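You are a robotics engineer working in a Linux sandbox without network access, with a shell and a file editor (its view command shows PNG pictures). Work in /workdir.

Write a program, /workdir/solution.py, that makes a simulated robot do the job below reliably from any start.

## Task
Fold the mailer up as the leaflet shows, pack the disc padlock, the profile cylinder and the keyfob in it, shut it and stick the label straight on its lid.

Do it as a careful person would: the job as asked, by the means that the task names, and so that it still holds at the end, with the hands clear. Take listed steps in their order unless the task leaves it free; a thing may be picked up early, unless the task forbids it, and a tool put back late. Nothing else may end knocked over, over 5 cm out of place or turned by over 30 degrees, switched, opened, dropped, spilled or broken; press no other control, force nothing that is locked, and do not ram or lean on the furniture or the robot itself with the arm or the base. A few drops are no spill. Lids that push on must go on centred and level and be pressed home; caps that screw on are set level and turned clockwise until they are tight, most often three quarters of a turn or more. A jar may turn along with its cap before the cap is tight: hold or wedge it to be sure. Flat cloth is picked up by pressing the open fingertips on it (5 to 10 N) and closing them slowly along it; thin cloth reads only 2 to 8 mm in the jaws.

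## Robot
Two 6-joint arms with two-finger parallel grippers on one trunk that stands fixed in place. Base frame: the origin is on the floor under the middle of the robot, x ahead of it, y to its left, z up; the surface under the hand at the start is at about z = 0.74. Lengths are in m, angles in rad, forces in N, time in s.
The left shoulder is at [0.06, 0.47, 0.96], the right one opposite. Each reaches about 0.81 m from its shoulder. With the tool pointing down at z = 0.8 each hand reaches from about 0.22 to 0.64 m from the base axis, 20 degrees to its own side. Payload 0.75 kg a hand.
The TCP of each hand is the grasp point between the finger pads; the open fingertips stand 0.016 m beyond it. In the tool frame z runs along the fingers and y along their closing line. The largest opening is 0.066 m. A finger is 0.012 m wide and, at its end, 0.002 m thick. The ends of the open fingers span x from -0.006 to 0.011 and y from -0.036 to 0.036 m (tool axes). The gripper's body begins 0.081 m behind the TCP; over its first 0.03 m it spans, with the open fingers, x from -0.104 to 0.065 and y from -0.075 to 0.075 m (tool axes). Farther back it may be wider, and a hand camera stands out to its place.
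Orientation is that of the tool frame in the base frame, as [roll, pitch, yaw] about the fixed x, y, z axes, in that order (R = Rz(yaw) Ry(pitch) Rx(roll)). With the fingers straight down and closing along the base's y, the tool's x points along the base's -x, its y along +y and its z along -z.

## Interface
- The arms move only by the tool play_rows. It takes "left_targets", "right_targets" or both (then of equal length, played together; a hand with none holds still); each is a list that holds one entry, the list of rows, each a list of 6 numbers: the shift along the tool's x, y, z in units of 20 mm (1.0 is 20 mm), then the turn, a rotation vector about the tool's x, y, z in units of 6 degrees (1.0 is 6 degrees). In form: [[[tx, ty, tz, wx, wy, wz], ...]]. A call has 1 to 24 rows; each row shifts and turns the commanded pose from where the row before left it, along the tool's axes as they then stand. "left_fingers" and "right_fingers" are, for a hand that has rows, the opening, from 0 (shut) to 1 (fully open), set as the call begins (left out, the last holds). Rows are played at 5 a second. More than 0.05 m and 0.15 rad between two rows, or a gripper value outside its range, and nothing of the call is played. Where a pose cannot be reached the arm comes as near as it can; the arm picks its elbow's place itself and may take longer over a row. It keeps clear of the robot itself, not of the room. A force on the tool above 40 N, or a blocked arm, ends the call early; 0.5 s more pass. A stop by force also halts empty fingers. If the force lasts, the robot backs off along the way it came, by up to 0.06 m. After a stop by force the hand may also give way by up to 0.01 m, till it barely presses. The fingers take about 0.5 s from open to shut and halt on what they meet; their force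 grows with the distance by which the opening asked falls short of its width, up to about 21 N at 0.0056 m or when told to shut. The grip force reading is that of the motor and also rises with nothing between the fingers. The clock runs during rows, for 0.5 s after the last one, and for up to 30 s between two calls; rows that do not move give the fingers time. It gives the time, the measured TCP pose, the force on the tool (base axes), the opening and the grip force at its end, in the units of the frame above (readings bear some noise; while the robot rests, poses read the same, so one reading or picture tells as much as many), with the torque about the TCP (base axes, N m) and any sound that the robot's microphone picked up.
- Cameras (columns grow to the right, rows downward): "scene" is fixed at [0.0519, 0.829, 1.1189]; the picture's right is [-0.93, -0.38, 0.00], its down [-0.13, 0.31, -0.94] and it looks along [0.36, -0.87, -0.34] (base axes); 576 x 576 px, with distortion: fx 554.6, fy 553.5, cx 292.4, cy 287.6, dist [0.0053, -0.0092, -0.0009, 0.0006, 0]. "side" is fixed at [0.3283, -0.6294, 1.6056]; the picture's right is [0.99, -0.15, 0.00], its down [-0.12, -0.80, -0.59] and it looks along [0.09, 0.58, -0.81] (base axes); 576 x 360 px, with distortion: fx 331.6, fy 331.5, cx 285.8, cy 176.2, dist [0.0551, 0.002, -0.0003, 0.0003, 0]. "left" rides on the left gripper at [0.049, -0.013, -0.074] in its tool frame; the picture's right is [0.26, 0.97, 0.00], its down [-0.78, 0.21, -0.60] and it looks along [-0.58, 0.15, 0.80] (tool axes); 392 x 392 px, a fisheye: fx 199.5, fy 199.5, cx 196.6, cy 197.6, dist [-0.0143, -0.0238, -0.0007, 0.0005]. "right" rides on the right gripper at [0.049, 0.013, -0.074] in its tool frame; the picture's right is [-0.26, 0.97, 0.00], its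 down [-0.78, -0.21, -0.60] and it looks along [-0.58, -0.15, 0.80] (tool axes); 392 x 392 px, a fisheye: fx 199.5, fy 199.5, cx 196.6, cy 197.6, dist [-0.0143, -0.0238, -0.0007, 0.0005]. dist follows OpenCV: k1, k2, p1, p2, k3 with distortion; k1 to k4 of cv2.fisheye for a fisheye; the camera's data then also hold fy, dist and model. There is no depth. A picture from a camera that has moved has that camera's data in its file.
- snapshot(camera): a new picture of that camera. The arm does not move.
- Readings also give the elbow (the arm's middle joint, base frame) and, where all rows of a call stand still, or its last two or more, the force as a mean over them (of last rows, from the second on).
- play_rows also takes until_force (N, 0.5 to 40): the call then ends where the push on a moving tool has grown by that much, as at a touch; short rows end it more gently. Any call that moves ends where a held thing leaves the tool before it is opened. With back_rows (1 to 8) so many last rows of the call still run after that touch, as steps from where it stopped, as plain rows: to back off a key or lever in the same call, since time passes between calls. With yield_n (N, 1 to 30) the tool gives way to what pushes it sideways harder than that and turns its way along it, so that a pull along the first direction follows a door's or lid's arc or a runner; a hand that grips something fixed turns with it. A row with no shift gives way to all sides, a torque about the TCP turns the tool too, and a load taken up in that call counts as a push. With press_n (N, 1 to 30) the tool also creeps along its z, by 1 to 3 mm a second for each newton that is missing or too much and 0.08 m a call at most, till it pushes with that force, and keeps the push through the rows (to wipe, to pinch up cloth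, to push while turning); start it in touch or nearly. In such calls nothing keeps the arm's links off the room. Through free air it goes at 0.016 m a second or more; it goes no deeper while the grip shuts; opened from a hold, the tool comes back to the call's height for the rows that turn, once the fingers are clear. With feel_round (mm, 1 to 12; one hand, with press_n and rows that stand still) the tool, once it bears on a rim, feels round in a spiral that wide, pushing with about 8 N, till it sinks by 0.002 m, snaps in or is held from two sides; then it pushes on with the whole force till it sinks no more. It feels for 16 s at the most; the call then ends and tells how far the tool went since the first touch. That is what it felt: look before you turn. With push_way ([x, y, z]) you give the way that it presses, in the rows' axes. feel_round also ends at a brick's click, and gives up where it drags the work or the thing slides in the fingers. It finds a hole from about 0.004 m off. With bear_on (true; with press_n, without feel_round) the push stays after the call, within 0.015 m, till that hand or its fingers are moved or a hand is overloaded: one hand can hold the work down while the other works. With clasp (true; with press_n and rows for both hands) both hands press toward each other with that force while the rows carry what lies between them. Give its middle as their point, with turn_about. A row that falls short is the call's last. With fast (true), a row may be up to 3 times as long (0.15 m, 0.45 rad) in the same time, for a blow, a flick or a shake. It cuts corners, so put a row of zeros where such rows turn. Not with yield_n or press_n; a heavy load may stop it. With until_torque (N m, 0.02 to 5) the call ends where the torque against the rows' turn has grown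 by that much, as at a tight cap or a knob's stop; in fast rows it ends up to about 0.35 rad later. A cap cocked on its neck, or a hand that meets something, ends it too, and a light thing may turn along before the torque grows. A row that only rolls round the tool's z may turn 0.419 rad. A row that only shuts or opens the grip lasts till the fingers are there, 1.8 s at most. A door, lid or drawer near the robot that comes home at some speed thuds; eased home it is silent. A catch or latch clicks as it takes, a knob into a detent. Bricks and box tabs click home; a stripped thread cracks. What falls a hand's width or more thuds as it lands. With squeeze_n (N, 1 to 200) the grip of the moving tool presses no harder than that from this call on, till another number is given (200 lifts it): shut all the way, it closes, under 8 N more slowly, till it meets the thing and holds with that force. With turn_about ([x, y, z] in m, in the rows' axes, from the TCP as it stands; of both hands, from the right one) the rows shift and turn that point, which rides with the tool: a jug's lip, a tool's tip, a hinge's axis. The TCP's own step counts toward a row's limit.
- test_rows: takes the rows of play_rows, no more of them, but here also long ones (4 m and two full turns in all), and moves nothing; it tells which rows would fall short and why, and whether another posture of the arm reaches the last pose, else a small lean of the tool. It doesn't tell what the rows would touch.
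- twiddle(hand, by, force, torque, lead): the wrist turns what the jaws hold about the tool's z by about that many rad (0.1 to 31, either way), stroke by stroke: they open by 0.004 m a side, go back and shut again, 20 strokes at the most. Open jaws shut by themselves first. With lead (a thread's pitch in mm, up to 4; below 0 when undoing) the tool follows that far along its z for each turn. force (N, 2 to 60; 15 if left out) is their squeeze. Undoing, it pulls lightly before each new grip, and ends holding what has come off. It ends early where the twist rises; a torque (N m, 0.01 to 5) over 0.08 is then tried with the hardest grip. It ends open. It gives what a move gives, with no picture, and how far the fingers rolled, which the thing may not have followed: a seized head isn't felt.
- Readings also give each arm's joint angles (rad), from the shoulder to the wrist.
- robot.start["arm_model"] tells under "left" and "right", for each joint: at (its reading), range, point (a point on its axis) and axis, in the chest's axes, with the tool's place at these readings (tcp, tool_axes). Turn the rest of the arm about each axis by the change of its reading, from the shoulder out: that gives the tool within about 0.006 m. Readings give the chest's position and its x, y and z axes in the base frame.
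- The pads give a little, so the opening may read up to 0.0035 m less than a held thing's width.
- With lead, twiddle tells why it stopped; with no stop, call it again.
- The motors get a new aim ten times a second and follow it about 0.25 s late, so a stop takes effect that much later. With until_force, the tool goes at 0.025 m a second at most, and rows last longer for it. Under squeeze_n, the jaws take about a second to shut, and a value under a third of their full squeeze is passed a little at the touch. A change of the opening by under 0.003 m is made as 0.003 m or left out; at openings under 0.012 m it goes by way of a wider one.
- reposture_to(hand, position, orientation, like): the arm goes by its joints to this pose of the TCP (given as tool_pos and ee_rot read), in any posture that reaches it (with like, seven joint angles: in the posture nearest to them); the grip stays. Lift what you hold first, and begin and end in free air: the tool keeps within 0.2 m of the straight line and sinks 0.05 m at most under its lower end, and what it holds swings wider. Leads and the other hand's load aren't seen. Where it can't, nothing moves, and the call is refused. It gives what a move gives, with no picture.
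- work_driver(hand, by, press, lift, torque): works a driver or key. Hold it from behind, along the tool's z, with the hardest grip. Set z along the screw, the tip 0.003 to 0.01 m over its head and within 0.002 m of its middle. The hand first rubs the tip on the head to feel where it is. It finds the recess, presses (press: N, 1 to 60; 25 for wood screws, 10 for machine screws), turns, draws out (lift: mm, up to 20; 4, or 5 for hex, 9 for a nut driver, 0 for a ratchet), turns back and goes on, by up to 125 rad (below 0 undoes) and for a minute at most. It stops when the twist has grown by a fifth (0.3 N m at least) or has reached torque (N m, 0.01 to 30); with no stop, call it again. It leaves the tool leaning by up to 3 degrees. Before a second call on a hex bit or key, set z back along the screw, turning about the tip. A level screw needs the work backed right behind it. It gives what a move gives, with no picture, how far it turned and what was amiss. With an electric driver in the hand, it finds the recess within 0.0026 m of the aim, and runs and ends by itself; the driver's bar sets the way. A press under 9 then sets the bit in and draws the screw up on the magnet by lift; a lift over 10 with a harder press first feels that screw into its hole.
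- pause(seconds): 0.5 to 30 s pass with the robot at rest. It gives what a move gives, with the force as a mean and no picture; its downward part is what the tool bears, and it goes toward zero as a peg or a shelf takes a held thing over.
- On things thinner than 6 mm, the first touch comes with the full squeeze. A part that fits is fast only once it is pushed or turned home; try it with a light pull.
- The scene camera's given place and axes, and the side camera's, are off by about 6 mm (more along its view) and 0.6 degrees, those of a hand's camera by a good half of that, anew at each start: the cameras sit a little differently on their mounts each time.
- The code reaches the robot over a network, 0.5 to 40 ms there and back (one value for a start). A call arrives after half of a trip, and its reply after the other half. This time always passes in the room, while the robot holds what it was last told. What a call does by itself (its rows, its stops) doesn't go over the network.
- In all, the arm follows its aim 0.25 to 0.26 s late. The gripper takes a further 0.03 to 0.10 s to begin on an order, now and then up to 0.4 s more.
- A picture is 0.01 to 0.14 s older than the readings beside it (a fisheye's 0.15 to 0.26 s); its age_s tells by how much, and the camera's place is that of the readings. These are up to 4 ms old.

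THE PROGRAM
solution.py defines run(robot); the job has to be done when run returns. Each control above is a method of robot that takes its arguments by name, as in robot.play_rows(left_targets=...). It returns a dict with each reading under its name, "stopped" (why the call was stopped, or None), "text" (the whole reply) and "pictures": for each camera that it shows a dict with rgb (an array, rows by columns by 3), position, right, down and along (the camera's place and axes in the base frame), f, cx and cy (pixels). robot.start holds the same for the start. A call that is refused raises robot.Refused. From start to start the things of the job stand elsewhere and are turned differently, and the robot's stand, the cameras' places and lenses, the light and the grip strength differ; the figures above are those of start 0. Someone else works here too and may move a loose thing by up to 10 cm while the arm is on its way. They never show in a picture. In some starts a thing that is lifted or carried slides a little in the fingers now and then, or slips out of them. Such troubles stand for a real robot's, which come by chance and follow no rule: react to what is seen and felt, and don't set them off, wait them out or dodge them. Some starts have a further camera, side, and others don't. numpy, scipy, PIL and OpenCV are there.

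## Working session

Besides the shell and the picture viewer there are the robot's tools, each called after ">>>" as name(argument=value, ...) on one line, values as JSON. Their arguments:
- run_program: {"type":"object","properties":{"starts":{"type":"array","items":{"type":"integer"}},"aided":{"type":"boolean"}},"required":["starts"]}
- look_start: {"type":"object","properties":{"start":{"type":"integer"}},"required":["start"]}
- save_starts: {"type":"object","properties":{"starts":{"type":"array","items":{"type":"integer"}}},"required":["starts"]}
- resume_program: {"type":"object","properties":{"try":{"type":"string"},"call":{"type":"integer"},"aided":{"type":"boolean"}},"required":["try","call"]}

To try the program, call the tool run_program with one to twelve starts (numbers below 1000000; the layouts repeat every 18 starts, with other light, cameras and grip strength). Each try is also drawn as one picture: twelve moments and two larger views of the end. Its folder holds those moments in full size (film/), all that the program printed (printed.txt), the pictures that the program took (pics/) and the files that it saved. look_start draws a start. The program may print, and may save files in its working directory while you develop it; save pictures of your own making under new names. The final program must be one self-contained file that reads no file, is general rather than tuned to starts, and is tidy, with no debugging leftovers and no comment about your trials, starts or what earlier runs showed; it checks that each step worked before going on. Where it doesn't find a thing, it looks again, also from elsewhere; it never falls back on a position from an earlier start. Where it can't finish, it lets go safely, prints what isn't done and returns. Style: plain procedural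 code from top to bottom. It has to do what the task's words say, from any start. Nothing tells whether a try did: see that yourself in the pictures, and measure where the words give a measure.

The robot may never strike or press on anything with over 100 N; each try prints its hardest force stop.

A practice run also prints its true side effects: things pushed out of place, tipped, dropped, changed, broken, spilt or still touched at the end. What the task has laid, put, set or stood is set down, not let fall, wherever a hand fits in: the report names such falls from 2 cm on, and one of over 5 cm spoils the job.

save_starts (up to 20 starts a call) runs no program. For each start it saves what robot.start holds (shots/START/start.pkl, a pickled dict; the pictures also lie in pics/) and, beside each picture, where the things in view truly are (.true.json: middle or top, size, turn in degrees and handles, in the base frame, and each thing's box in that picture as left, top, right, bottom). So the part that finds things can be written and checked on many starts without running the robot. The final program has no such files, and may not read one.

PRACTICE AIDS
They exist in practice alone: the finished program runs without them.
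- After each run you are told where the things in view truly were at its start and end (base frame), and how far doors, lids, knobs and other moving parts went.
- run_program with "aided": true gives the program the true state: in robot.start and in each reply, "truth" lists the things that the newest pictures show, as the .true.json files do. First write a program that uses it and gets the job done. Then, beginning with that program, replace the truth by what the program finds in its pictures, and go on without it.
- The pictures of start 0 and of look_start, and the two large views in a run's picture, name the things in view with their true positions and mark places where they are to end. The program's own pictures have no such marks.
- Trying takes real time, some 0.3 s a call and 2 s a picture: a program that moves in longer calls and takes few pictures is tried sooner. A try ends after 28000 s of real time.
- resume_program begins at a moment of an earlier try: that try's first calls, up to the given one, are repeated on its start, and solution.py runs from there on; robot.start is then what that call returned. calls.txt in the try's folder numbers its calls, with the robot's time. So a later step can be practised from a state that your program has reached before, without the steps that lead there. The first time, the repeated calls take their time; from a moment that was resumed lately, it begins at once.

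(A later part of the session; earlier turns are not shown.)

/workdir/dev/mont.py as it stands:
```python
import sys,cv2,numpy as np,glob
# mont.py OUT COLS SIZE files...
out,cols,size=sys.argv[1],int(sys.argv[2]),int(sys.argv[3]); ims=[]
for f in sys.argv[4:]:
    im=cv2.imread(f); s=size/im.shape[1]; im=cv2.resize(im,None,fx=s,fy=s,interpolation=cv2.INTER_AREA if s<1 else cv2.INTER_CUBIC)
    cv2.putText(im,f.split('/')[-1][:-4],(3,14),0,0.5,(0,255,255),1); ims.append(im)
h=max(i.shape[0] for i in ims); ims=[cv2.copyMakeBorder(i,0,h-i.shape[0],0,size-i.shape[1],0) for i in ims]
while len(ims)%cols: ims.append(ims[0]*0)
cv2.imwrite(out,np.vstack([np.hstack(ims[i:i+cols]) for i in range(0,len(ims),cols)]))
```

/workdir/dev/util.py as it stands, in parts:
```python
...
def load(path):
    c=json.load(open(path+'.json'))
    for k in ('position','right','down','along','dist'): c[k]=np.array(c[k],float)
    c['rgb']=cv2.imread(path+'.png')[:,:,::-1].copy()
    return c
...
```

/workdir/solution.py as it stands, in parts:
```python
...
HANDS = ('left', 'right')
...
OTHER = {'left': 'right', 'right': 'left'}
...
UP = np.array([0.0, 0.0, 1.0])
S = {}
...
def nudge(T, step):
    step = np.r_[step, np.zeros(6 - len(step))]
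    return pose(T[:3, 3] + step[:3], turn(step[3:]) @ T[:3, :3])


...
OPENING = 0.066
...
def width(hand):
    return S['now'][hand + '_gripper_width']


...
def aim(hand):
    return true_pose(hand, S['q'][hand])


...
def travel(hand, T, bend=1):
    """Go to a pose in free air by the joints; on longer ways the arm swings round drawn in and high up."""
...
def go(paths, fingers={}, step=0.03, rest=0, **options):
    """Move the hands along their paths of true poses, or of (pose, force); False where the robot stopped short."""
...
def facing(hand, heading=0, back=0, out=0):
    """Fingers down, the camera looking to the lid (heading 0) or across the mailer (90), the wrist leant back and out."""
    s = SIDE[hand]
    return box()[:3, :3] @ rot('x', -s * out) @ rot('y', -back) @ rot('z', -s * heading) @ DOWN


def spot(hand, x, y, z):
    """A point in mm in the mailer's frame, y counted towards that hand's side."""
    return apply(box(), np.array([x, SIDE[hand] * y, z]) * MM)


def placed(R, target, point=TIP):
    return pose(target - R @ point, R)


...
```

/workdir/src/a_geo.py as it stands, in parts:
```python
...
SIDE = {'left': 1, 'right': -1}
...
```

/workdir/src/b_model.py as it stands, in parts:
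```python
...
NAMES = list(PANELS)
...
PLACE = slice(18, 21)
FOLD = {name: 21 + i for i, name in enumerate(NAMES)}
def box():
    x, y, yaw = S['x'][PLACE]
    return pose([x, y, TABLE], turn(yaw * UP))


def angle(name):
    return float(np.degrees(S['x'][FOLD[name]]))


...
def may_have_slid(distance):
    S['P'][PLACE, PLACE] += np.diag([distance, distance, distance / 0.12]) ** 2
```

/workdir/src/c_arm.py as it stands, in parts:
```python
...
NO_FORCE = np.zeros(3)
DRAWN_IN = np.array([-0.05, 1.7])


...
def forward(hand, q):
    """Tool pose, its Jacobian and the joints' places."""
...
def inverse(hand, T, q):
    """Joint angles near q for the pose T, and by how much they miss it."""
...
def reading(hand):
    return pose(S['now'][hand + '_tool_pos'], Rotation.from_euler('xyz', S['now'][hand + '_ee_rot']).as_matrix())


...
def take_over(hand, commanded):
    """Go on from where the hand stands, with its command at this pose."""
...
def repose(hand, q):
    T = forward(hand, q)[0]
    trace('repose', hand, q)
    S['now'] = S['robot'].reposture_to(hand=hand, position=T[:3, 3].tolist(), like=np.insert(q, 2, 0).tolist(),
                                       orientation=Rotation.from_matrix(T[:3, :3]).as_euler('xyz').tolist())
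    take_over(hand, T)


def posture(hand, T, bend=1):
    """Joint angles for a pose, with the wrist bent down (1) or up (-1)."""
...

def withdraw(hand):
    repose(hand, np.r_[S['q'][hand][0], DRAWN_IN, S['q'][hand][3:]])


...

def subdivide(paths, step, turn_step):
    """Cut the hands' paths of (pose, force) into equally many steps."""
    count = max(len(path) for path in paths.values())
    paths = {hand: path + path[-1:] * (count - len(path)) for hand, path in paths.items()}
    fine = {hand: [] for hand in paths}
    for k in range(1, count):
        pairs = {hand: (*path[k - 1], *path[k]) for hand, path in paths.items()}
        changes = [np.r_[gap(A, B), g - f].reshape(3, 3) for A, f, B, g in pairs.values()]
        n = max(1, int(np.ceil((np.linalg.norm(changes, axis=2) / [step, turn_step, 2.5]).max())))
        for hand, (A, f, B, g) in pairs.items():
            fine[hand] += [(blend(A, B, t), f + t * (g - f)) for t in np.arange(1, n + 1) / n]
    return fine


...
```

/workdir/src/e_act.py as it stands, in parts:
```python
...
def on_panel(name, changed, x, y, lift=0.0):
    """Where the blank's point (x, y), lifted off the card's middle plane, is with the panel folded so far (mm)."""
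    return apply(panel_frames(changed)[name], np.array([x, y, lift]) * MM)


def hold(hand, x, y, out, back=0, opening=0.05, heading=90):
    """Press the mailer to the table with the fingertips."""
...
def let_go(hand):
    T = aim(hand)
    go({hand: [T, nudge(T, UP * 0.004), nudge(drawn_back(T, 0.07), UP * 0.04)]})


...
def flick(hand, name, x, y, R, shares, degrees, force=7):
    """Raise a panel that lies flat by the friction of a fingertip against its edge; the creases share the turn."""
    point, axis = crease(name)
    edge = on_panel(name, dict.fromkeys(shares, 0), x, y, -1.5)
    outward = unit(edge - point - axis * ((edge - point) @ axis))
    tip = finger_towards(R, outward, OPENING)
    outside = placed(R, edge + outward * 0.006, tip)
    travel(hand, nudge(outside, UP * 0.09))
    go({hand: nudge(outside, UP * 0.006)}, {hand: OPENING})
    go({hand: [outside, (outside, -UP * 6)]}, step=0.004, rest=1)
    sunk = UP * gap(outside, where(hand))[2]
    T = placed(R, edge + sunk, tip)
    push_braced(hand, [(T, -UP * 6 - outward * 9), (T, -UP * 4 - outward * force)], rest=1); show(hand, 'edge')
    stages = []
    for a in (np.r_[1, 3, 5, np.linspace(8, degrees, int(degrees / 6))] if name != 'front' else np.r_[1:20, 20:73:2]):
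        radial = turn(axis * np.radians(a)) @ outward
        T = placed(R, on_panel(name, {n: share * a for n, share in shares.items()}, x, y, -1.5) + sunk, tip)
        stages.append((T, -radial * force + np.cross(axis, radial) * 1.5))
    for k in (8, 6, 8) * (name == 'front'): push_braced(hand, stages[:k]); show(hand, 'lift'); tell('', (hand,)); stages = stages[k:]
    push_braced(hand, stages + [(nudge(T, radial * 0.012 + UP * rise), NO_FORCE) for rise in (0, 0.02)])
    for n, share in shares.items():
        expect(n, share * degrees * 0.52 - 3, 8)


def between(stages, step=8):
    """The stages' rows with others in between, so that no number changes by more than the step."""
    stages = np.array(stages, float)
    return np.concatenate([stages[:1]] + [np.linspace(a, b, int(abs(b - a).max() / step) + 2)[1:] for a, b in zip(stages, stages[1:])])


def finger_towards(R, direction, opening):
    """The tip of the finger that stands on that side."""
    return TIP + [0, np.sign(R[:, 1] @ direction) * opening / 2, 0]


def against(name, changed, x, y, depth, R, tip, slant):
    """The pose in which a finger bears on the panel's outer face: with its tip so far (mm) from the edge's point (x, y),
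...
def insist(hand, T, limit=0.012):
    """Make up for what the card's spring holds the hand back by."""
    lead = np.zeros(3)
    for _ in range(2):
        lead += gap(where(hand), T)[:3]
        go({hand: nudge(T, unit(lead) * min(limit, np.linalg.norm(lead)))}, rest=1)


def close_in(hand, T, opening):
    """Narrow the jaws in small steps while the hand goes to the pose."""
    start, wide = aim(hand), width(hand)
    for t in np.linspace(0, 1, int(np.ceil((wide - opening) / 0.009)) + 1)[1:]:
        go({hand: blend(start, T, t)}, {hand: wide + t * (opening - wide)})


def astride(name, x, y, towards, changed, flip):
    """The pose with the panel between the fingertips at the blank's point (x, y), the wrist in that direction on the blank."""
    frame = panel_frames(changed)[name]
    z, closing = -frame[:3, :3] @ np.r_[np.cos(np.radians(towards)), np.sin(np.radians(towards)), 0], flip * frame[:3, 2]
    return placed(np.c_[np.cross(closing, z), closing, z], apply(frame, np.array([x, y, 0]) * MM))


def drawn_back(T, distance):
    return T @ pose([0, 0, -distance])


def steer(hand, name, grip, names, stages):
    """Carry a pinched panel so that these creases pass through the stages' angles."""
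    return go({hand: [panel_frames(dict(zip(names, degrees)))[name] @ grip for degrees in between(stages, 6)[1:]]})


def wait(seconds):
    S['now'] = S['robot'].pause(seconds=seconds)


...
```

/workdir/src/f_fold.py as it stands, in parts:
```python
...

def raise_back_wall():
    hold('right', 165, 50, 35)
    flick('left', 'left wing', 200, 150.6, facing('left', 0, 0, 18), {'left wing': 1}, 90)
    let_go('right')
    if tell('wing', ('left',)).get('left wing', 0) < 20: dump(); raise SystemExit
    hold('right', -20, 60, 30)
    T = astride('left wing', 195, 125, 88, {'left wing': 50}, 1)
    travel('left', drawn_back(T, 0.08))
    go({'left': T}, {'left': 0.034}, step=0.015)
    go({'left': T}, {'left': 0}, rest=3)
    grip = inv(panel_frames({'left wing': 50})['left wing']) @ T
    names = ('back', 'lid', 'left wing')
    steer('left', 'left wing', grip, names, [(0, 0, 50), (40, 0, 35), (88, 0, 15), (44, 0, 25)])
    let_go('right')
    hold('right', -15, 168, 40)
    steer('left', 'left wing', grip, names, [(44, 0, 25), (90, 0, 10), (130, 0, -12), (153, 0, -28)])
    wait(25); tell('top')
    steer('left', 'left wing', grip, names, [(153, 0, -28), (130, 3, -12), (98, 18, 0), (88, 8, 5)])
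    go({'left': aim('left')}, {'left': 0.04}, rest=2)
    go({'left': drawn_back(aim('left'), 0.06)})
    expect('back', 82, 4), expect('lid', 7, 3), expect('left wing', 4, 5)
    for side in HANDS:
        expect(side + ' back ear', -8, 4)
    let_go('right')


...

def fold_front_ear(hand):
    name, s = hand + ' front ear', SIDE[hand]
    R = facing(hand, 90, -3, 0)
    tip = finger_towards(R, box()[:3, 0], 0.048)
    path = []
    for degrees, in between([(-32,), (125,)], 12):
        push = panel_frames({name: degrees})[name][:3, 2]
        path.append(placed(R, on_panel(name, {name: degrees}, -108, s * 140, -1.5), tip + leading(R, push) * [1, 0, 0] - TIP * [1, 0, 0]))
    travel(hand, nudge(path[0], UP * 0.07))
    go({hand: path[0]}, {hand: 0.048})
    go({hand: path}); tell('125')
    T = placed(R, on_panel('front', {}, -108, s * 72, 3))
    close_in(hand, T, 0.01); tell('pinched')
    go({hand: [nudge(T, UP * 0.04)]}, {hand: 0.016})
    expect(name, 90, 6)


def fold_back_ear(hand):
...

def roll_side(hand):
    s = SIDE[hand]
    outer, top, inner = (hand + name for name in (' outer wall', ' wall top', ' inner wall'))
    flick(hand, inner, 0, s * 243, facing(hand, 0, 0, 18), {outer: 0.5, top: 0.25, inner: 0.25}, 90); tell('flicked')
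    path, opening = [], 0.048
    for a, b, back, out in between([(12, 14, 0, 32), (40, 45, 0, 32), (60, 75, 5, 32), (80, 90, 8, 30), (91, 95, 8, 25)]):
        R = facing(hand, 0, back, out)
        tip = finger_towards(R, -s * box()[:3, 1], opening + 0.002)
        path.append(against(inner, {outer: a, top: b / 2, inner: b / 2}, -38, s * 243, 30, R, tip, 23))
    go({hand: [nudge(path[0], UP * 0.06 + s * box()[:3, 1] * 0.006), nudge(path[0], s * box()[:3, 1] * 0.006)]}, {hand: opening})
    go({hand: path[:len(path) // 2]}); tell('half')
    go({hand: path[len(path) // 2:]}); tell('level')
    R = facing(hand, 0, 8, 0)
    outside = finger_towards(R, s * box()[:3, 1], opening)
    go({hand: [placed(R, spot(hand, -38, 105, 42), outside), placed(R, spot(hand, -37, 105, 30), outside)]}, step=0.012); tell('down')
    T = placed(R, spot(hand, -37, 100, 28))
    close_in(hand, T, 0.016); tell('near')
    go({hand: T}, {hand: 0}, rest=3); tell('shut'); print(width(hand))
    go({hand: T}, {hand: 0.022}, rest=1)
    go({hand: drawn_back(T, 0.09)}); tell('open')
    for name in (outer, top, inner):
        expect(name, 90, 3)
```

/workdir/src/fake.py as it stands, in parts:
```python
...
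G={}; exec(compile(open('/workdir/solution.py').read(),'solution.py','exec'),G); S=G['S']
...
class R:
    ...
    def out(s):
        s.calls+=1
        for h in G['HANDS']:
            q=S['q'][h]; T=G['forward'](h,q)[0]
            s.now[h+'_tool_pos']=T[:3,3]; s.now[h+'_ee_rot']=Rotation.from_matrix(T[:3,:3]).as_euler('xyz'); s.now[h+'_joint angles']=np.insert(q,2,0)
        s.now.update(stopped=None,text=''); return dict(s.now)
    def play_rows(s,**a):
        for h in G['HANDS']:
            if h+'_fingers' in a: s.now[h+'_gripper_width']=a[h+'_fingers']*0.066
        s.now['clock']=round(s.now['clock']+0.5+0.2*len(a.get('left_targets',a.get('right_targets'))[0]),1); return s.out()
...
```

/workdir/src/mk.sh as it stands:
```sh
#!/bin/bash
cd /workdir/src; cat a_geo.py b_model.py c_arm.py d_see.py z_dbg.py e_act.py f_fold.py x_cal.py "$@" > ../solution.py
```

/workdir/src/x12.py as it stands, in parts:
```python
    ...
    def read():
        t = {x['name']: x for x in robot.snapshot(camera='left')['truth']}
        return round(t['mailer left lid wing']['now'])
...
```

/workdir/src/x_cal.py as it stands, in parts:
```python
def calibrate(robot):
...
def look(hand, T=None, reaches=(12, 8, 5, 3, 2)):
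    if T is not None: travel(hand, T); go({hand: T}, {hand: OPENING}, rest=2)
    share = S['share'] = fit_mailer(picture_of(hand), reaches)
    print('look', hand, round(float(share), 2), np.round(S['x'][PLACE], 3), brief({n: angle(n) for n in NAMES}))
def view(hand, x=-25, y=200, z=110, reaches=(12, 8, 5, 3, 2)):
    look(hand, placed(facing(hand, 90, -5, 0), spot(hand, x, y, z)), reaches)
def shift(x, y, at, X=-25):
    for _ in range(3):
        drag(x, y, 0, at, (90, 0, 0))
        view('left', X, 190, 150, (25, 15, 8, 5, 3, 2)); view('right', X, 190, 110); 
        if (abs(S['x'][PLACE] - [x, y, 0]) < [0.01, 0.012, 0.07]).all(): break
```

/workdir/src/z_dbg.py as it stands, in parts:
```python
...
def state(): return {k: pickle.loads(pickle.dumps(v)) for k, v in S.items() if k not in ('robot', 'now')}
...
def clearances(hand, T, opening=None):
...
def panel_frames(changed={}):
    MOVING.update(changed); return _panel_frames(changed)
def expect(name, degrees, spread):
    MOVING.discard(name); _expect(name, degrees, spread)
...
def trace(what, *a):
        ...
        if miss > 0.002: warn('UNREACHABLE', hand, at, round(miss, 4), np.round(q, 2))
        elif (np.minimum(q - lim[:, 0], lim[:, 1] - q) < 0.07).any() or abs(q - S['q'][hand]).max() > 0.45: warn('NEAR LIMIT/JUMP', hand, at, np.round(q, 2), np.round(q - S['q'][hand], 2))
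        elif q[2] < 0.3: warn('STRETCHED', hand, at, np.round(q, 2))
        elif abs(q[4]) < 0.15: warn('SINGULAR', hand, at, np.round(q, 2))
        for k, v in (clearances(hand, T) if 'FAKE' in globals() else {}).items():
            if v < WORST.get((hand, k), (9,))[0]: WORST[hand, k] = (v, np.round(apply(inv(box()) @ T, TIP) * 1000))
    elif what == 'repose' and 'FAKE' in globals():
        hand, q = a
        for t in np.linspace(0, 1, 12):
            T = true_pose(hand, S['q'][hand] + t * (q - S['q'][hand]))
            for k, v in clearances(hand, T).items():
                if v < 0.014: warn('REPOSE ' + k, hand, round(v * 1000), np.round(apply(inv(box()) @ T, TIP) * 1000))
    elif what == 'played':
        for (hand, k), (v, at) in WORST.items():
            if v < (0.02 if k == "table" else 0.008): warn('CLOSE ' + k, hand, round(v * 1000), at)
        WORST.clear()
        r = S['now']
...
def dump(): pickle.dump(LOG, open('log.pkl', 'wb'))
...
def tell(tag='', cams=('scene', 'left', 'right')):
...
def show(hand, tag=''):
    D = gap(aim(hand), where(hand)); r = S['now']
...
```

```bash
cd /workdir/src; cat >> z_dbg.py <<'E'
class Counted:
    def __init__(self, robot, n=0): self.robot, self.n, self.start, self.Refused = robot, n, robot.start, robot.Refused
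    def __getattr__(self, name):
        def call(**a):
            self.n += 1; return getattr(self.robot, name)(**a)
        return call
def mark(tag):
    if 'FAKE' in globals(): return
    pickle.dump((S['robot'].n, state()), open('ck_%s.pkl' % tag, 'wb')); dump()
def resume(robot):
    import base64
    n, s = pickle.loads(base64.b64decode(CK)); S.update(s); S['robot'] = Counted(robot, 0); S['now'] = dict(robot.start); S['robot'].n = n
    if 'FAKE' in globals(): S['now'] = robot.out()


E
sed -i 's/begin(robot); S\[.held.\] = {}/begin(Counted(robot))/' x_cal.py
cat > rs.sh <<'E'
#!/bin/bash
# rs.sh RUN TAG xN.py : build a program that resumes from a checkpoint
cd /workdir/src; d=$(ls -d ../runs/$1*|head -1); ./mk.sh $3
echo "CK = '$(base64 -w0 $d/ck_$2.pkl)'" >> ../solution.py
python3 -c "import pickle;print('try','$(basename $d)','call',pickle.load(open('$d/ck_$2.pkl','rb'))[0])"
E
chmod +x rs.sh
python3 - <<'E'
import re
s=open('/workdir/src/e_act.py').read()
s=s.replace("""rest=1); show(hand, 'edge')""","rest=1)")
s=s.replace("""for a in (np.r_[1, 3, 5, np.linspace(8, degrees, int(degrees / 6))] if name != 'front' else np.r_[1:20, 20:73:2]):""","for a in np.r_[1, 3, 5, np.linspace(8, degrees, int(degrees / 6))]:")
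s=re.sub(r"    for k in \(8, 6, 8\).*\n","",s)
s=s.replace('''def steer(hand, name, grip, names, stages):
    """Carry a pinched panel so that these creases pass through the stages' angles."""
    return go({hand: [panel_frames(dict(zip(names, degrees)))[name] @ grip for degrees in between(stages, 6)[1:]]})
''','''def pinch(hand, T):
    """Shut the jaws at this pose; True where they hold card."""
    go({hand: T}, {hand: 0}, rest=4)
    return 0.0008 < width(hand) < 0.006


def scoop(hand, name, x, edge, T):
    """Slip the lower finger along the table under the edge of a flap that stands a little off it."""
    R = T[:3, :3]
    outside, under = (placed(R, spot(hand, x, y, 5), finger_towards(R, -UP, OPENING)) for y in (edge + 10, edge - 12))
    travel(hand, nudge(outside, UP * 0.07))
    go({hand: nudge(outside, UP * 0.01)}, {hand: OPENING})
    go({hand: [outside, under]}, step=0.008)


def steer(name, x, y, flip, creases, stages):
    """Poses that carry a pinched panel through stages of the wrist's direction on the blank and these creases' angles."""
    return [astride(name, x, y, towards, dict(zip(creases, degrees)), flip) for towards, *degrees in between(stages, 6)]
''')
open('/workdir/src/e_act.py','w').write(s)

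s=open('/workdir/src/f_fold.py').read()
a=s.index('def raise_back_wall'); b=s.index('def fold_front_ear')
s=s[:a]+'''def take_flap(name, x, edge, T, held_at):
    """Flick a flap on the left off the table and pinch it."""
    for attempt in range(3):
        hold('right', *held_at)
        flick('left', name, x, edge, facing('left', 0, 0, 16), {name: 1}, 80)
        scoop('left', name, x, edge, T)
        if pinch('left', T):
            return True
        tell('missed')
        go({'left': T}, {'left': OPENING}, rest=2)
        go({'left': drawn_back(T, 0.06)})
        let_go('right')
    return False


def raise_back_wall():
    grip = ('left wing', 195, 125, 1, ('back', 'lid', 'left wing'))
    path = steer(*grip, [(88, 0, 0, 50), (88, 40, 0, 35), (88, 88, 0, 15), (88, 44, 0, 25)])
    if not take_flap('left wing', 200, 150.6, path[0], (165, 50, 35)):
        return False
    let_go('right')
    hold('right', -20, 60, 30)
    go({'left': path})
    let_go('right')
    hold('right', -15, 168, 40)
    go({'left': steer(*grip, [(88, 44, 0, 25), (88, 90, 0, 10), (88, 130, 0, -12), (88, 153, 0, -28)])})
    wait(25); tell('top'); show('left')
    go({'left': steer(*grip, [(88, 153, 0, -28), (88, 130, 3, -12), (88, 98, 18, 0), (88, 88, 8, 5)])})
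    go({'left': aim('left')}, {'left': 0.04}, rest=2)
    go({'left': drawn_back(aim('left'), 0.06)})
    expect('back', 82, 4), expect('lid', 7, 3), expect('left wing', 4, 5)
    for side in HANDS:
        expect(side + ' back ear', -8, 4)
    let_go('right')
    return True


def raise_front_wall():
    grip = ('left front ear', -106, 130, -1, ('front', 'left front ear'))
    path = steer(*grip, [(90, 0, 50), (110, 40, 30), (130, 80, 0), (130, 92, -10)])
    if not take_flap('left front ear', -95, 158.4, path[0], (-10, 45, 33, 0, 0, 170)):
        return False
    go({'left': path[:len(path) // 2]}); tell('half'); show('left')
    let_go('right')
    hold('right', -15, 178, 40)
    go({'left': path[len(path) // 2:]}); tell('up'); show('left')
    path = steer(*grip, [(130, 92, -10), (120, 110, -30), (110, 130, -40), (100, 150, -40)])
    go({'left': path}); tell('top'); show('left')
    insist('left', path[-1])
    wait(25); tell('top'); show('left')
    go({'left': path[::-1]})
    go({'left': aim('left')}, {'left': 0.04}, rest=2)
    go({'left': drawn_back(aim('left'), 0.06)})
    expect('front', 84, 4)
    for side in HANDS:
        expect(side + ' front ear', -6, 4)
    let_go('right')
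    return True


'''+s[b:]
open('/workdir/src/f_fold.py','w').write(s)
E
cat > x14.py <<'E'
def run(robot):
    calibrate(robot)
    shift(0.305, 0.05, (95, 135), 110); mark('w1')
    if not raise_back_wall(): return dump()
    tell('back wall'); mark('back')
    shift(0.39, 0.085, (-25, 178)); mark('w2')
    for hand in HANDS:
        hold(OTHER[hand], -15, 170, 42)
        fold_back_ear(hand); tell('back ear')
        let_go(OTHER[hand])
    view('right'); view('left'); mark('bears')
    if not raise_front_wall(): return dump()
    tell('front wall')
    view('right'); view('left'); mark('front')
E
./mk.sh x14.py; python3 fake.py 12 | grep -v '^--' | grep -v feeder
```

```text
calls 86 time 104.1
```

```bash
cd /workdir/src; sed -i "s/s.now\[h+'_gripper_width'\]=a\[h+'_fingers'\]\*0.066/s.now[h+'_gripper_width']=max(0.002,a[h+'_fingers']*0.066)/" fake.py; python3 fake.py 12 | grep -v feeder
```

```text
-- top
-- back wall
-- back ear
-- back ear
   162.1 CLOSE right back ear right 7 [-13. -45.  11.]
-- half
   183.3 CLOSE right back ear right 0 [-13. -45.   3.]
   190.4 CLOSE table left 20 [-76. 129.  44.]
-- up
-- top
-- top
-- front wall
calls 160 time 231.1
```

```bash
cd /workdir/src; python3 - <<'E'
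s=open('/workdir/src/f_fold.py').read()
s=s.replace("(-10, 45, 33, 0, 0, 170)","(-22, 22, 24, 0, 0, 170)")
s=s.replace("go({'left': path[:len(path) // 2]})","go({'left': path[:-4]})").replace("path[len(path) // 2:]}); tell('up')","path[-4:]}); tell('up')")
open('/workdir/src/f_fold.py','w').write(s)
E
./mk.sh x14.py; python3 fake.py 12 | grep -v feeder
```

```text
-- top
-- back wall
-- back ear
-- back ear
   182.6 CLOSE table left 20 [-76. 129.  44.]
-- half
-- up
-- top
-- top
-- front wall
calls 160 time 231.1
```

>>> run_program(starts=[12], aided=true)

```text
start 12: the program ran to its end; ended at 384 s after 229 calls; force stops 1, the hardest at 40 N; side effects: none; picture: runs/036_start12/film.png
truly, at the start (base frame, m): mailer middle [0.336, 0.004, 0.741], turned -64.0 degrees; disc padlock middle [0.687, 0.405, 0.749], turned -6.0 degrees; mailer inside top [0.34, 0.006, 0.743], turned -64.0 degrees; profile cylinder middle [0.541, 0.304, 0.748], turned 146.0 degrees; keyfob middle [0.681, 0.216, 0.748], turned 13.0 degrees; label middle [0.5, -0.33, 0.815], turned -95.0 degrees; mailer right outer wall middle [0.396, -0.119, 0.741], turned to 0.0 degrees (shut 90.0, open 0.0); mailer front wall middle [0.251, -0.038, 0.741], turned to 0.0 degrees (shut 90.0, open 0.0); mailer left lid wing middle [0.454, 0.192, 0.741], turned to 0.0 degrees (shut 90.0, open 0.0); mailer back wall middle [0.422, 0.046, 0.741], turned to -0.0 degrees (shut 90.0, open 0.0); mailer right front ear middle [0.308, -0.152, 0.741], turned to -0.0 degrees (shut 90.0, open 0.0); mailer right wall top middle [0.412, -0.152, 0.741], turned to 0.0 degrees (shut 90.0, open 0.0); mailer right back ear middle [0.476, -0.07, 0.741], turned to 0.0 degrees (shut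 90.0, open 0.0); mailer left back ear middle [0.364, 0.159, 0.741], turned to 0.0 degrees (shut 90.0, open 0.0); mailer right inner wall middle [0.428, -0.185, 0.741], turned to 0.0 degrees (shut 90.0, open 0.0); mailer left outer wall middle [0.276, 0.127, 0.741], turned to 0.0 degrees (shut 90.0, open 0.0)
truly, at the end (base frame, m): mailer middle [0.396, 0.087, 0.742], turned -89.0 degrees; disc padlock middle [0.687, 0.405, 0.749], turned -6.0 degrees; mailer inside top [0.4, 0.087, 0.743], turned -89.0 degrees; profile cylinder middle [0.541, 0.304, 0.748], turned 146.0 degrees; keyfob middle [0.681, 0.216, 0.748], turned 13.0 degrees; label middle [0.5, -0.33, 0.815], turned -95.0 degrees; mailer left front ear middle [0.326, 0.213, 0.774], turned to -7.7 degrees (shut 90.0, open 0.0); mailer right front ear middle [0.33, -0.042, 0.773], turned to -11.4 degrees (shut 90.0, open 0.0); mailer left inner wall middle [0.39, 0.297, 0.742], turned to 0.1 degrees (shut 90.0, open 0.0); mailer left wall top middle [0.391, 0.261, 0.742], turned to 0.7 degrees (shut 90.0, open 0.0); mailer right inner wall middle [0.401, -0.123, 0.742], turned to 1.0 degrees (shut 90.0, open 0.0); mailer right wall top middle [0.4, -0.087, 0.742], turned to -0.1 degrees (shut 90.0, open 0.0); mailer left outer wall middle [0.392, 0.224, 0.742], turned to 0.1 degrees (shut 90.0, open 0.0); mailer left lid wing middle [0.482, 0.206, 0.866], turned to 4.3 degrees (shut 90.0, open 0.0); mailer left back ear middle [0.436, 0.187, 0.78], turned to 92.7 degrees (shut 90.0, open 0.0); mailer right outer wall middle [0.399, -0.05, 0.742], turned to 0.0 degrees (shut 90.0, open 0.0)
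truly, parts that move: mailer right outer wall turns from 90 (shut) to 0 (open) degrees: 0 at the start, -5.3 to 2.5 on the way, 0 at the end; mailer front wall turns from 90 (shut) to 0 (open) degrees: 0 at the start, 0 to 87.6 on the way, 87.6 at the end; mailer left lid wing turns from 90 (shut) to 0 (open) degrees: 0 at the start, -26.9 to 50.1 on the way, 4.3 at the end; mailer back wall turns from 90 (shut) to 0 (open) degrees: -0 at the start, -0 to 84.9 on the way, 75.2 at the end; mailer right front ear turns from 90 (shut) to 0 (open) degrees: -0 at the start, -24.6 to 1.2 on the way, -11.4 at the end; mailer right wall top turns from 90 (shut) to 0 (open) degrees: 0 at the start, -0.3 to 3.7 on the way, -0.1 at the end; mailer right back ear turns from 90 (shut) to 0 (open) degrees: 0 at the start, -19.1 to 162.4 on the way, 93.4 at the end; mailer left back ear turns from 90 (shut) to 0 (open) degrees: 0 at the start, -10.1 to 160.9 on the way, 92.7 at the end
look left 0.98 [0.317 0.043 0.062] 
look right 0.98 [0.318 0.043 0.064] 
look left 0.96 [0.303 0.051 0.009] 
look right 0.96 [0.303 0.051 0.009] 
top t161 (-4 3 0 tilt 0) back=144 LW=-27 RBE=-19
 l 161: -50 123 81.7 err 0.6 1.8 5.7 F -1 7 6 w 2
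back wall t171 (-4 5 0 tilt 0) back=86 LBE=-8 LW=5 RBE=-8
look left 0.89 [0.374 0.094 0.119] back=73 lid=11 LBE=-8 LW=4 RBE=-10
look right 0.96 [0.374 0.094 0.119] back=73 lid=11 LBE=-9 LW=-5 RBE=-9
look left 0.89 [ 0.39   0.082 -0.011] back=73 lid=11 LBE=-8 LW=-5 RBE=-9
look right 0.96 [ 0.39   0.082 -0.011] back=73 lid=11 LBE=-9 LW=-4 RBE=-9
back ear t237 (0 4 0 tilt 0) back=75 LBE=93 LW=4 RBE=-8
back ear t267 (1 4 0 tilt 0) back=77 LBE=93 RBE=94
look right 0.83 [ 0.391  0.082 -0.013] back=73 lid=11 LBE=97 LW=-4 RBE=91
look left 0.84 [ 0.393  0.082 -0.017] back=73 lid=10 LBE=92 LW=-4 RBE=91
half t318 (-8 5 3 tilt 0) back=75 front=73 LBE=93 LFE=10 RBE=94
 l 318: -76 132 39.2 err -4.6 2.1 -5.5 F 2 1 -17 w 2
up t330 (0 4 3 tilt 2) back=78 front=92 LBE=93 LFE=-7 ROW=2 RBE=94
 l 330: -66 131 46.0 err -0.5 1.8 -0.1 F -3 4 -3 w 2
top t334 (6 3 1 tilt 1) back=78 front=141 LBE=93 LFE=-39 ROW=-5 RWT=4 RBE=94 RFE=-5
 l 334: -36 126 41.1 err -3.3 3.7 0.5 F -12 10 12 w 2
top t362 (9 2 0 tilt 0) back=77 front=146 LBE=93 LFE=-41 RBE=94 RFE=-25
 l 362: -27 124 40.3 err 2.9 6.9 -0.0 F -4 9 2 w 2
front wall t371 (3 5 2 tilt 0) back=77 front=85 LBE=93 LFE=-8 RFE=-11
look right 0.55 [ 0.393  0.082 -0.016] back=73 front=93 lid=10 LBE=93 LFE=-9 LW=-4 RBE=91 RFE=-5
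look left 0.6 [ 0.393  0.083 -0.014] back=73 front=91 lid=10 LBE=91 LFE=-9 LW=-4 RBE=92 RFE=-5
```

```bash
cd /workdir; python3 - <<'E'
import pickle,glob
L=pickle.load(open(glob.glob('runs/036*')[0]+'/log.pkl','rb'))
last=None
for e in L:
    if e[0]=='move':
        s=[l for l in e[1]['text'].split('\n') if l.startswith('stop')]
        if s!=last: print(e[1]['clock'],s,e[1]['left_ft_force'],e[1]['right_ft_force'],e[1]['left_tool_pos'],e[1]['right_tool_pos'])
        last=s
E
python3 dev/mont.py v/m.jpg 3 420 runs/036_start12/film/{05,06,07,08,09,10}*
```

```text
4.4 [] [9.1, -5.3, 0.7] [7.5, 4.1, -0.3] [0.36, 0.2998, 0.9498] [0.3605, -0.2972, 0.951]
184.4 ['stops so far: 1, the hardest at 40 N'] [-2.1, 2.5, 1.0] [0.8, 0.4, 3.1] [0.3703, 0.1201, 0.9101] [0.279, -0.1261, 0.7623]
```

View /workdir/v/m.jpg

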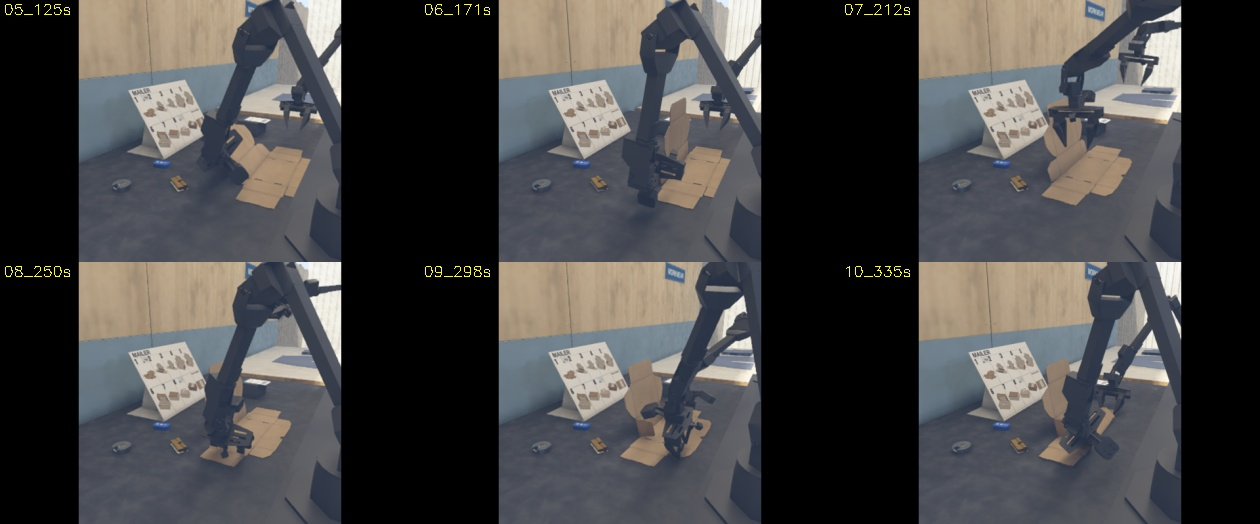

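```bash
cd /workdir; awk '$2>165 && $2<195' runs/036_start12/calls.txt | tr '\n' ';'; python3 - <<'E'
import pickle,glob,numpy as np
L=pickle.load(open(glob.glob('runs/036*')[0]+'/log.pkl','rb'))
for e in L:
    if e[0]=='move' and 168<e[1]['clock']<196:
        print(e[1]['clock'],e[1]['left_tool_pos'],e[1]['left_joint angles'],np.round(e[2]['left'],2),e[1]['right_tool_pos'])
E
```

```text
90 166.4 s play_rows;91 167.7 s play_rows;92 168.6 s play_rows;93 171.4 s play_rows;94 171.4 s snapshot;95 171.5 s snapshot;96 171.5 s snapshot;97 173.0 s reposture_to;98 175.7 s reposture_to;99 176.8 s reposture_to;100 178.3 s reposture_to;101 180.4 s reposture_to;102 181.6 s reposture_to;103 184.4 s play_rows;104 185.9 s play_rows;105 188.5 s play_rows;106 191.4 s play_rows;107 193.0 s reposture_to;108 194.2 s play_rows;109 194.2 s snapshot;168.6 [0.3438, 0.2476, 0.8782] [0.087, 0.6, 0.0, 2.374, 1.737, 1.545, 0.073] [0.08 0.61 2.37 1.72 1.55 0.07] [0.2981, -0.1193, 0.7643]
171.4 [0.3418, 0.2481, 0.8785] [0.086, 0.599, 0.0, 2.377, 1.73, 1.546, 0.073] [0.08 0.61 2.37 1.72 1.55 0.07] [0.2952, -0.1639, 0.8593]
184.4 [0.3703, 0.1201, 0.9101] [0.85, 0.229, 0.0, 1.848, -0.021, 0.656, -0.709] [ 0.86  0.39  2.19 -0.03  0.59 -0.69] [0.279, -0.1261, 0.7623]
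185.9 [0.3696, 0.1208, 0.901] [0.852, 0.244, 0.0, 1.855, -0.023, 0.646, -0.705] [ 0.86  0.4   2.19 -0.03  0.58 -0.69] [0.2792, -0.1265, 0.7588]
188.5 [0.4658, 0.1662, 0.9148] [0.611, 0.344, 0.0, 1.651, 0.115, 0.757, -1.0] [ 0.6   0.49  2.   -0.03  0.68 -0.95] [0.3698, -0.0853, 0.7588]
191.4 [0.4837, 0.1481, 1.205] [0.581, 0.134, 0.0, 1.138, 0.209, 1.051, -0.981] [ 0.61  0.26  1.47  0.09  1.02 -0.96] [0.3709, -0.0839, 0.8486]
194.2 [0.3663, 0.283, 0.9057] [0.538, 0.185, 0.0, 1.869, 0.019, 1.19, -1.042] [ 0.54  0.19  1.87  0.02  1.19 -1.04] [0.3709, -0.0836, 0.8499]
```

```bash
cd /workdir/dev; cat > t.py <<'E'
from plan import *
S['x'][PLACE]=[0.299,0.055,0]
expect('back',76,1); expect('lid',8,1)
q1=np.array([0.86,-0.05,1.7,-0.03,0.59,-0.69]); q2=np.array([0.86,0.25,1.95,-0.03,0.6,-0.69])
q2=posture('left',nudge(placed(facing('left',90,0,0),spot('left',-25,178,3)),UP*0.09)); print(q2)
for t in np.linspace(0,1,6):
    T=forward('left',q1+t*(q2-q1))[0]; print(t,T[:3,3],T[:3,2],{k:round(v*1000) for k,v in clearances('left',T,0.04).items() if v<0.029})
for a in ([-0.05,1.7],[-0.2,1.6],[-0.3,1.5],[-0.3,1.7],[-0.5,1.7]):
  for b in (0.3,0.6,1.2,1.7):
    T,_,P=forward('left',np.array([0.86,*a,0,b,0])); print(a,b,T[:3,3],'elbow',P[2],'wrist',P[4])
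print(S['arm']['left']['range'])
E
python3 t.py
```

```text
[ 0.8448  0.1349  2.1686 -0.0007  0.8387 -0.7265]
0.0 [0.3888 0.0931 1.1152] [ 0.5243 -0.5841 -0.6196] {}
0.2 [0.377  0.1083 1.0485] [ 0.4432 -0.4903 -0.7504] {}
0.4 [0.3589 0.1305 0.9872] [ 0.347  -0.3812 -0.8569] {}
0.6000000000000001 [0.3351 0.1587 0.9329] [ 0.2388 -0.2603 -0.9355] {'tuck': 28}
0.8 [0.3065 0.1919 0.8865] [ 0.1219 -0.1318 -0.9838] {}
1.0 [0.274 0.229 0.849] [-0. -0. -1.] {}
[-0.05, 1.7] 0.3 [0.4052 0.069  1.1652] elbow [0.089  0.4363 1.2627] wrist [0.2841 0.2097 1.239 ]
[-0.05, 1.7] 0.6 [0.3856 0.0919 1.1136] elbow [0.089  0.4363 1.2627] wrist [0.2841 0.2097 1.239 ]
[-0.05, 1.7] 1.2 [0.3216 0.1661 1.0477] elbow [0.089  0.4363 1.2627] wrist [0.2841 0.2097 1.239 ]
[-0.05, 1.7] 1.7 [0.2572 0.2409 1.0435] elbow [0.089  0.4363 1.2627] wrist [0.2841 0.2097 1.239 ]
[-0.2, 1.6] 0.3 [0.3813 0.0968 1.2914] elbow [0.0591 0.471  1.266 ] wrist [0.2521 0.2469 1.3169]
[-0.2, 1.6] 0.6 [0.3706 0.1093 1.234 ] elbow [0.0591 0.471  1.266 ] wrist [0.2521 0.2469 1.3169]
[-0.2, 1.6] 1.2 [0.3193 0.1688 1.1459] elbow [0.0591 0.471  1.266 ] wrist [0.2521 0.2469 1.3169]
[-0.2, 1.6] 1.7 [0.2575 0.2405 1.1174] elbow [0.0591 0.471  1.266 ] wrist [0.2521 0.2469 1.3169]
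[-0.3, 1.5] 0.3 [0.3516 0.1312 1.3873] elbow [0.0392 0.4941 1.2643] wrist [0.2217 0.2822 1.373 ]
[-0.3, 1.5] 0.6 [0.3486 0.1348 1.3278] elbow [0.0392 0.4941 1.2643] wrist [0.2217 0.2822 1.373 ]
[-0.3, 1.5] 1.2 [0.3097 0.1799 1.2258] elbow [0.0392 0.4941 1.2643] wrist [0.2217 0.2822 1.373 ]
[-0.3, 1.5] 1.7 [0.2529 0.2459 1.1791] elbow [0.0392 0.4941 1.2643] wrist [0.2217 0.2822 1.373 ]
[-0.3, 1.7] 0.3 [0.3614 0.12   1.2897] elbow [0.0392 0.4941 1.2643] wrist [0.2321 0.2701 1.3153]
[-0.3, 1.7] 0.6 [0.3506 0.1324 1.2323] elbow [0.0392 0.4941 1.2643] wrist [0.2321 0.2701 1.3153]
[-0.3, 1.7] 1.2 [0.2994 0.1919 1.1442] elbow [0.0392 0.4941 1.2643] wrist [0.2321 0.2701 1.3153]
[-0.3, 1.7] 1.7 [0.2376 0.2636 1.1157] elbow [0.0392 0.4941 1.2643] wrist [0.2321 0.2701 1.3153]
[-0.5, 1.7] 0.3 [0.3126 0.1766 1.3749] elbow [0.0002 0.5394 1.2519] wrist [0.1827 0.3275 1.3606]
[-0.5, 1.7] 0.6 [0.3096 0.1801 1.3154] elbow [0.0002 0.5394 1.2519] wrist [0.1827 0.3275 1.3606]
[-0.5, 1.7] 1.2 [0.2707 0.2252 1.2134] elbow [0.0002 0.5394 1.2519] wrist [0.1827 0.3275 1.3606]
[-0.5, 1.7] 1.7 [0.2139 0.2912 1.1667] elbow [0.0002 0.5394 1.2519] wrist [0.1827 0.3275 1.3606]
[[-3.0543  3.0543]
 [-1.8151  1.2217]
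 [ 0.0349  3.1067]
 [-3.0543  3.0543]
 [-1.8326  2.1991]
 [-3.0543  3.0543]]
```

```bash
cd /workdir; ls runs/036_start12/*.jpg | tail -4; python3 dev/mont.py v/m.jpg 2 700 $(ls runs/036_start12/fit*.jpg | tail -2)
```

```text
runs/036_start12/fit017.jpg
runs/036_start12/fit018.jpg
runs/036_start12/fit019.jpg
runs/036_start12/fit020.jpg
```

View /workdir/v/m.jpg

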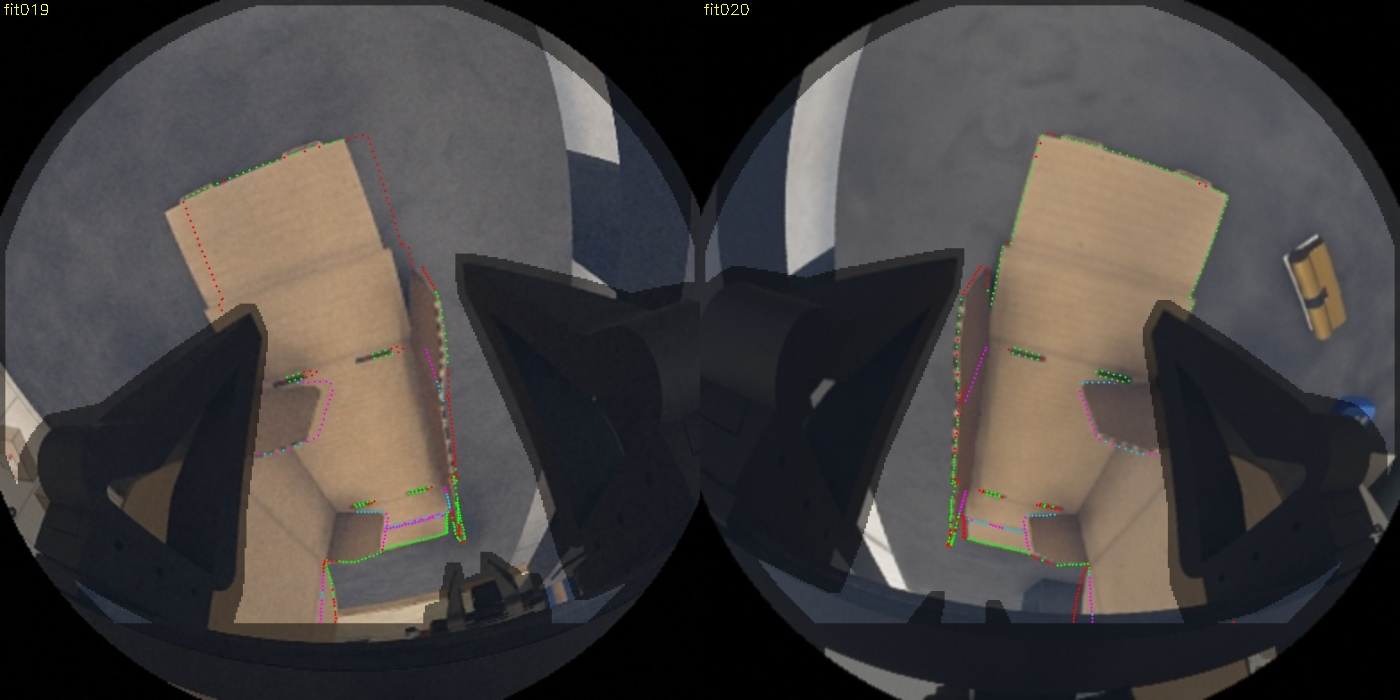

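```bash
cd /workdir/src; python3 - <<'E'
s=open('c_arm.py').read()
s=s.replace("DRAWN_IN = np.array([-0.05, 1.7])\n","WRIST = 0.19\n")
s=s.replace('''orientation=Rotation.from_matrix(T[:3, :3]).as_euler('xyz').tolist())
    take_over(hand, T)
''','''orientation=Rotation.from_matrix(T[:3, :3]).as_euler('xyz').tolist())
    trace('played')
    take_over(hand, reading(hand) if S['now']['stopped'] else T)
''')
a=s.index('def withdraw'); b=s.index('def subdivide')
s=s[:a]+'''def column(hand, q):
    """Postures that lead from this one straight up, till the hand is clear of the standing lid."""
    T, _, points = forward(hand, q)
    rise, postures = max(0, 1.29 - points[4][2]), [q]
    for height in np.linspace(0, rise, int(rise / 0.13) + 2)[1:]:
        postures.append(inverse(hand, nudge(T, UP * height), postures[-1])[0])
    return postures


def withdraw(hand):
    for q in column(hand, S['q'][hand])[1:]:
        repose(hand, q)


def travel(hand, T, bend=1):
    """Go to a pose in free air by the joints; longer ways lead up, across and down."""
    postures = column(hand, posture(hand, T, bend))
    if abs(postures[0] - S['q'][hand]).max() < 0.3:
        return repose(hand, postures[0])
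    withdraw(hand)
    for q in postures[::-1]:
        repose(hand, q)


'''+s[b:]
s=s.replace("WRIST = 0.19\n","")
open('c_arm.py','w').write(s)

s=open('x_cal.py').read()
s=s.replace("    share = S['share']","""    may_have_slid(0.006)
    for n in NAMES[1:]:
        if abs(angle(n)) > 1: S['P'][FOLD[n], FOLD[n]] += np.radians(3) ** 2
    share = S['share']""")
open('x_cal.py','w').write(s)

s=open('f_fold.py').read()
a=s.index('def roll_side')
s=s[:a]+'''def roll_side(hand):
    s, holder = SIDE[hand], OTHER[hand]
    chain = outer, top, inner = [hand + name for name in (' outer wall', ' wall top', ' inner wall')]
    held = placed(facing(holder, 90, 0, 25), on_panel('front', {'front': 89}, -108, -s * 55))
    travel(holder, drawn_back(held, 0.07))
    go({holder: drawn_back(held, 0.04)}, {holder: 0.04})
    go({holder: held})
    print(pinch(holder, held))
    go({holder: nudge(held, UP * 0.02 + box()[:3, 0] * 0.004)}, step=0.008); tell('tilted')
    path = steer(inner, -38, s * 222, s, chain, [(90, 0, 25, 25), (95, 45, 20, 20), (100, 75, 15, 15)])
    scoop(hand, inner, -38, 243, path[0])
    go({holder: [held, (held, -UP * 12)]}, step=0.005)
    go({hand: path[0]})
    print(pinch(hand, path[0])); tell('pinched')
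    go({hand: path}); tell('steered')
    go({hand: path[::-1][:7]})
    go({hand: aim(hand)}, {hand: 0.04}, rest=1)
    go({hand: drawn_back(aim(hand), 0.05)}); tell('released'); mark('scooped' + hand)
    for name, degrees in zip(chain, (36, 6, 6)):
        expect(name, degrees, 6)
    path, opening = [], 0.048
    for a, b, back, out in between([(20, 10, 0, 32), (45, 35, 0, 32), (62, 70, 5, 32), (80, 90, 8, 30), (91, 95, 8, 25)]):
        R = facing(hand, 0, back, out)
        tip = finger_towards(R, -s * box()[:3, 1], opening + 0.002)
        path.append(against(inner, {outer: a, top: b / 2, inner: b / 2}, -38, s * 243, 30, R, tip, 23))
    go({hand: [nudge(path[0], UP * 0.08 + s * box()[:3, 1] * 0.006), nudge(path[0], s * box()[:3, 1] * 0.006)]}, {hand: opening})
    go({hand: path[:len(path) // 2]}); tell('half')
    go({hand: path[len(path) // 2:]}); tell('level'); show(hand)
    R = facing(hand, 0, 8, 0)
    outside = finger_towards(R, s * box()[:3, 1], opening)
    go({hand: [placed(R, spot(hand, -38, 105, 42), outside), placed(R, spot(hand, -37, 105, 30), outside)]}, step=0.012); tell('down'); show(hand)
    T = placed(R, spot(hand, -37, 100, 28))
    close_in(hand, T, 0.016); tell('near')
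    go({hand: T}, {hand: 0}, rest=3); tell('shut'); show(hand)
    go({hand: T}, {hand: 0.022}, rest=1)
    go({hand: drawn_back(T, 0.09)}); tell('open')
    for name in (outer, top, inner):
        expect(name, 90, 3)
    go({holder: held}); go({holder: held}, {holder: 0.03}, rest=1)
    go({holder: drawn_back(held, 0.07)})
'''
open('f_fold.py','w').write(s)
s=open('fake.py').read()
s=s.replace("for h in G['HANDS']:\n            q=","for h in G['HANDS']:\n            q=")
open('fake.py','w').write(s)
s=open('z_dbg.py').read()
s=s.replace("S['now'] = robot.out()","robot.out(); S['now'] = robot.out()")
s=s.replace("np.linspace(0, 1, 12):","np.linspace(0, 1, 16):")
open('z_dbg.py','w').write(s)
E
cat > x15.py <<'E'
def run(robot):
    resume(robot)
    view('right'); view('left')
    for hand in HANDS:
        hold(OTHER[hand], -5, 175, 42)
        fold_front_ear(hand); tell('front ear')
        let_go(OTHER[hand])
    view('right'); view('left'); mark('fears')
    roll_side('left')
    view('right'); view('left'); mark('left')
    dump()
E
./rs.sh 036 front x15.py;  python3 fake.py 12 | grep -v feeder
```

```text
try 036_start12 call 229
-- 125
-- pinched
-- front ear
-- 125
-- pinched
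-- front ear
True
-- tilted
True
-- pinched
   45.1 NEAR LIMIT/JUMP left [-38. 187.  74.] [0.4  0.2  2.25 0.62 0.62 3.03] [ 0.07 -0.03 -0.03 -0.18 -0.01  0.23]
   45.1 UNREACHABLE left [-38. 181.  81.] 0.0181 [0.46 0.18 2.22 0.44 0.63 3.07]
-- steered
-- released
-- half
-- level
-- down
-- near
-- shut
-- open
calls 115 time 77.8
```

```bash
cd /workdir/src; sed -i 's/steer(inner, -38, s \* 222, s, chain, \[(90, 0, 25, 25), (95, 45, 20, 20), (100, 75, 15, 15)\])/steer(inner, -38, s * 222, -s, chain, [(s * 95, 0, 25, 25), (s * 100, 45, 15, 15), (s * 105, 80, 8, 8)])/' f_fold.py; sed -i "s/    roll_side('left')/    roll_side('left')\n    if 'FAKE' in globals(): roll_side('right')/" x15.py;  ./rs.sh 036 front x15.py;  python3 fake.py 12 | grep -v '^--'
```

```text
try 036_start12 call 229
   2.7 CLOSE feeder right -3 [  -5. -183.   36.]
True
True
True
   74.8 CLOSE feeder right -7 [ -38. -228.   36.]
   81.0 CLOSE feeder right -6 [ -38. -205.   39.]
True
calls 152 time 106.8
```

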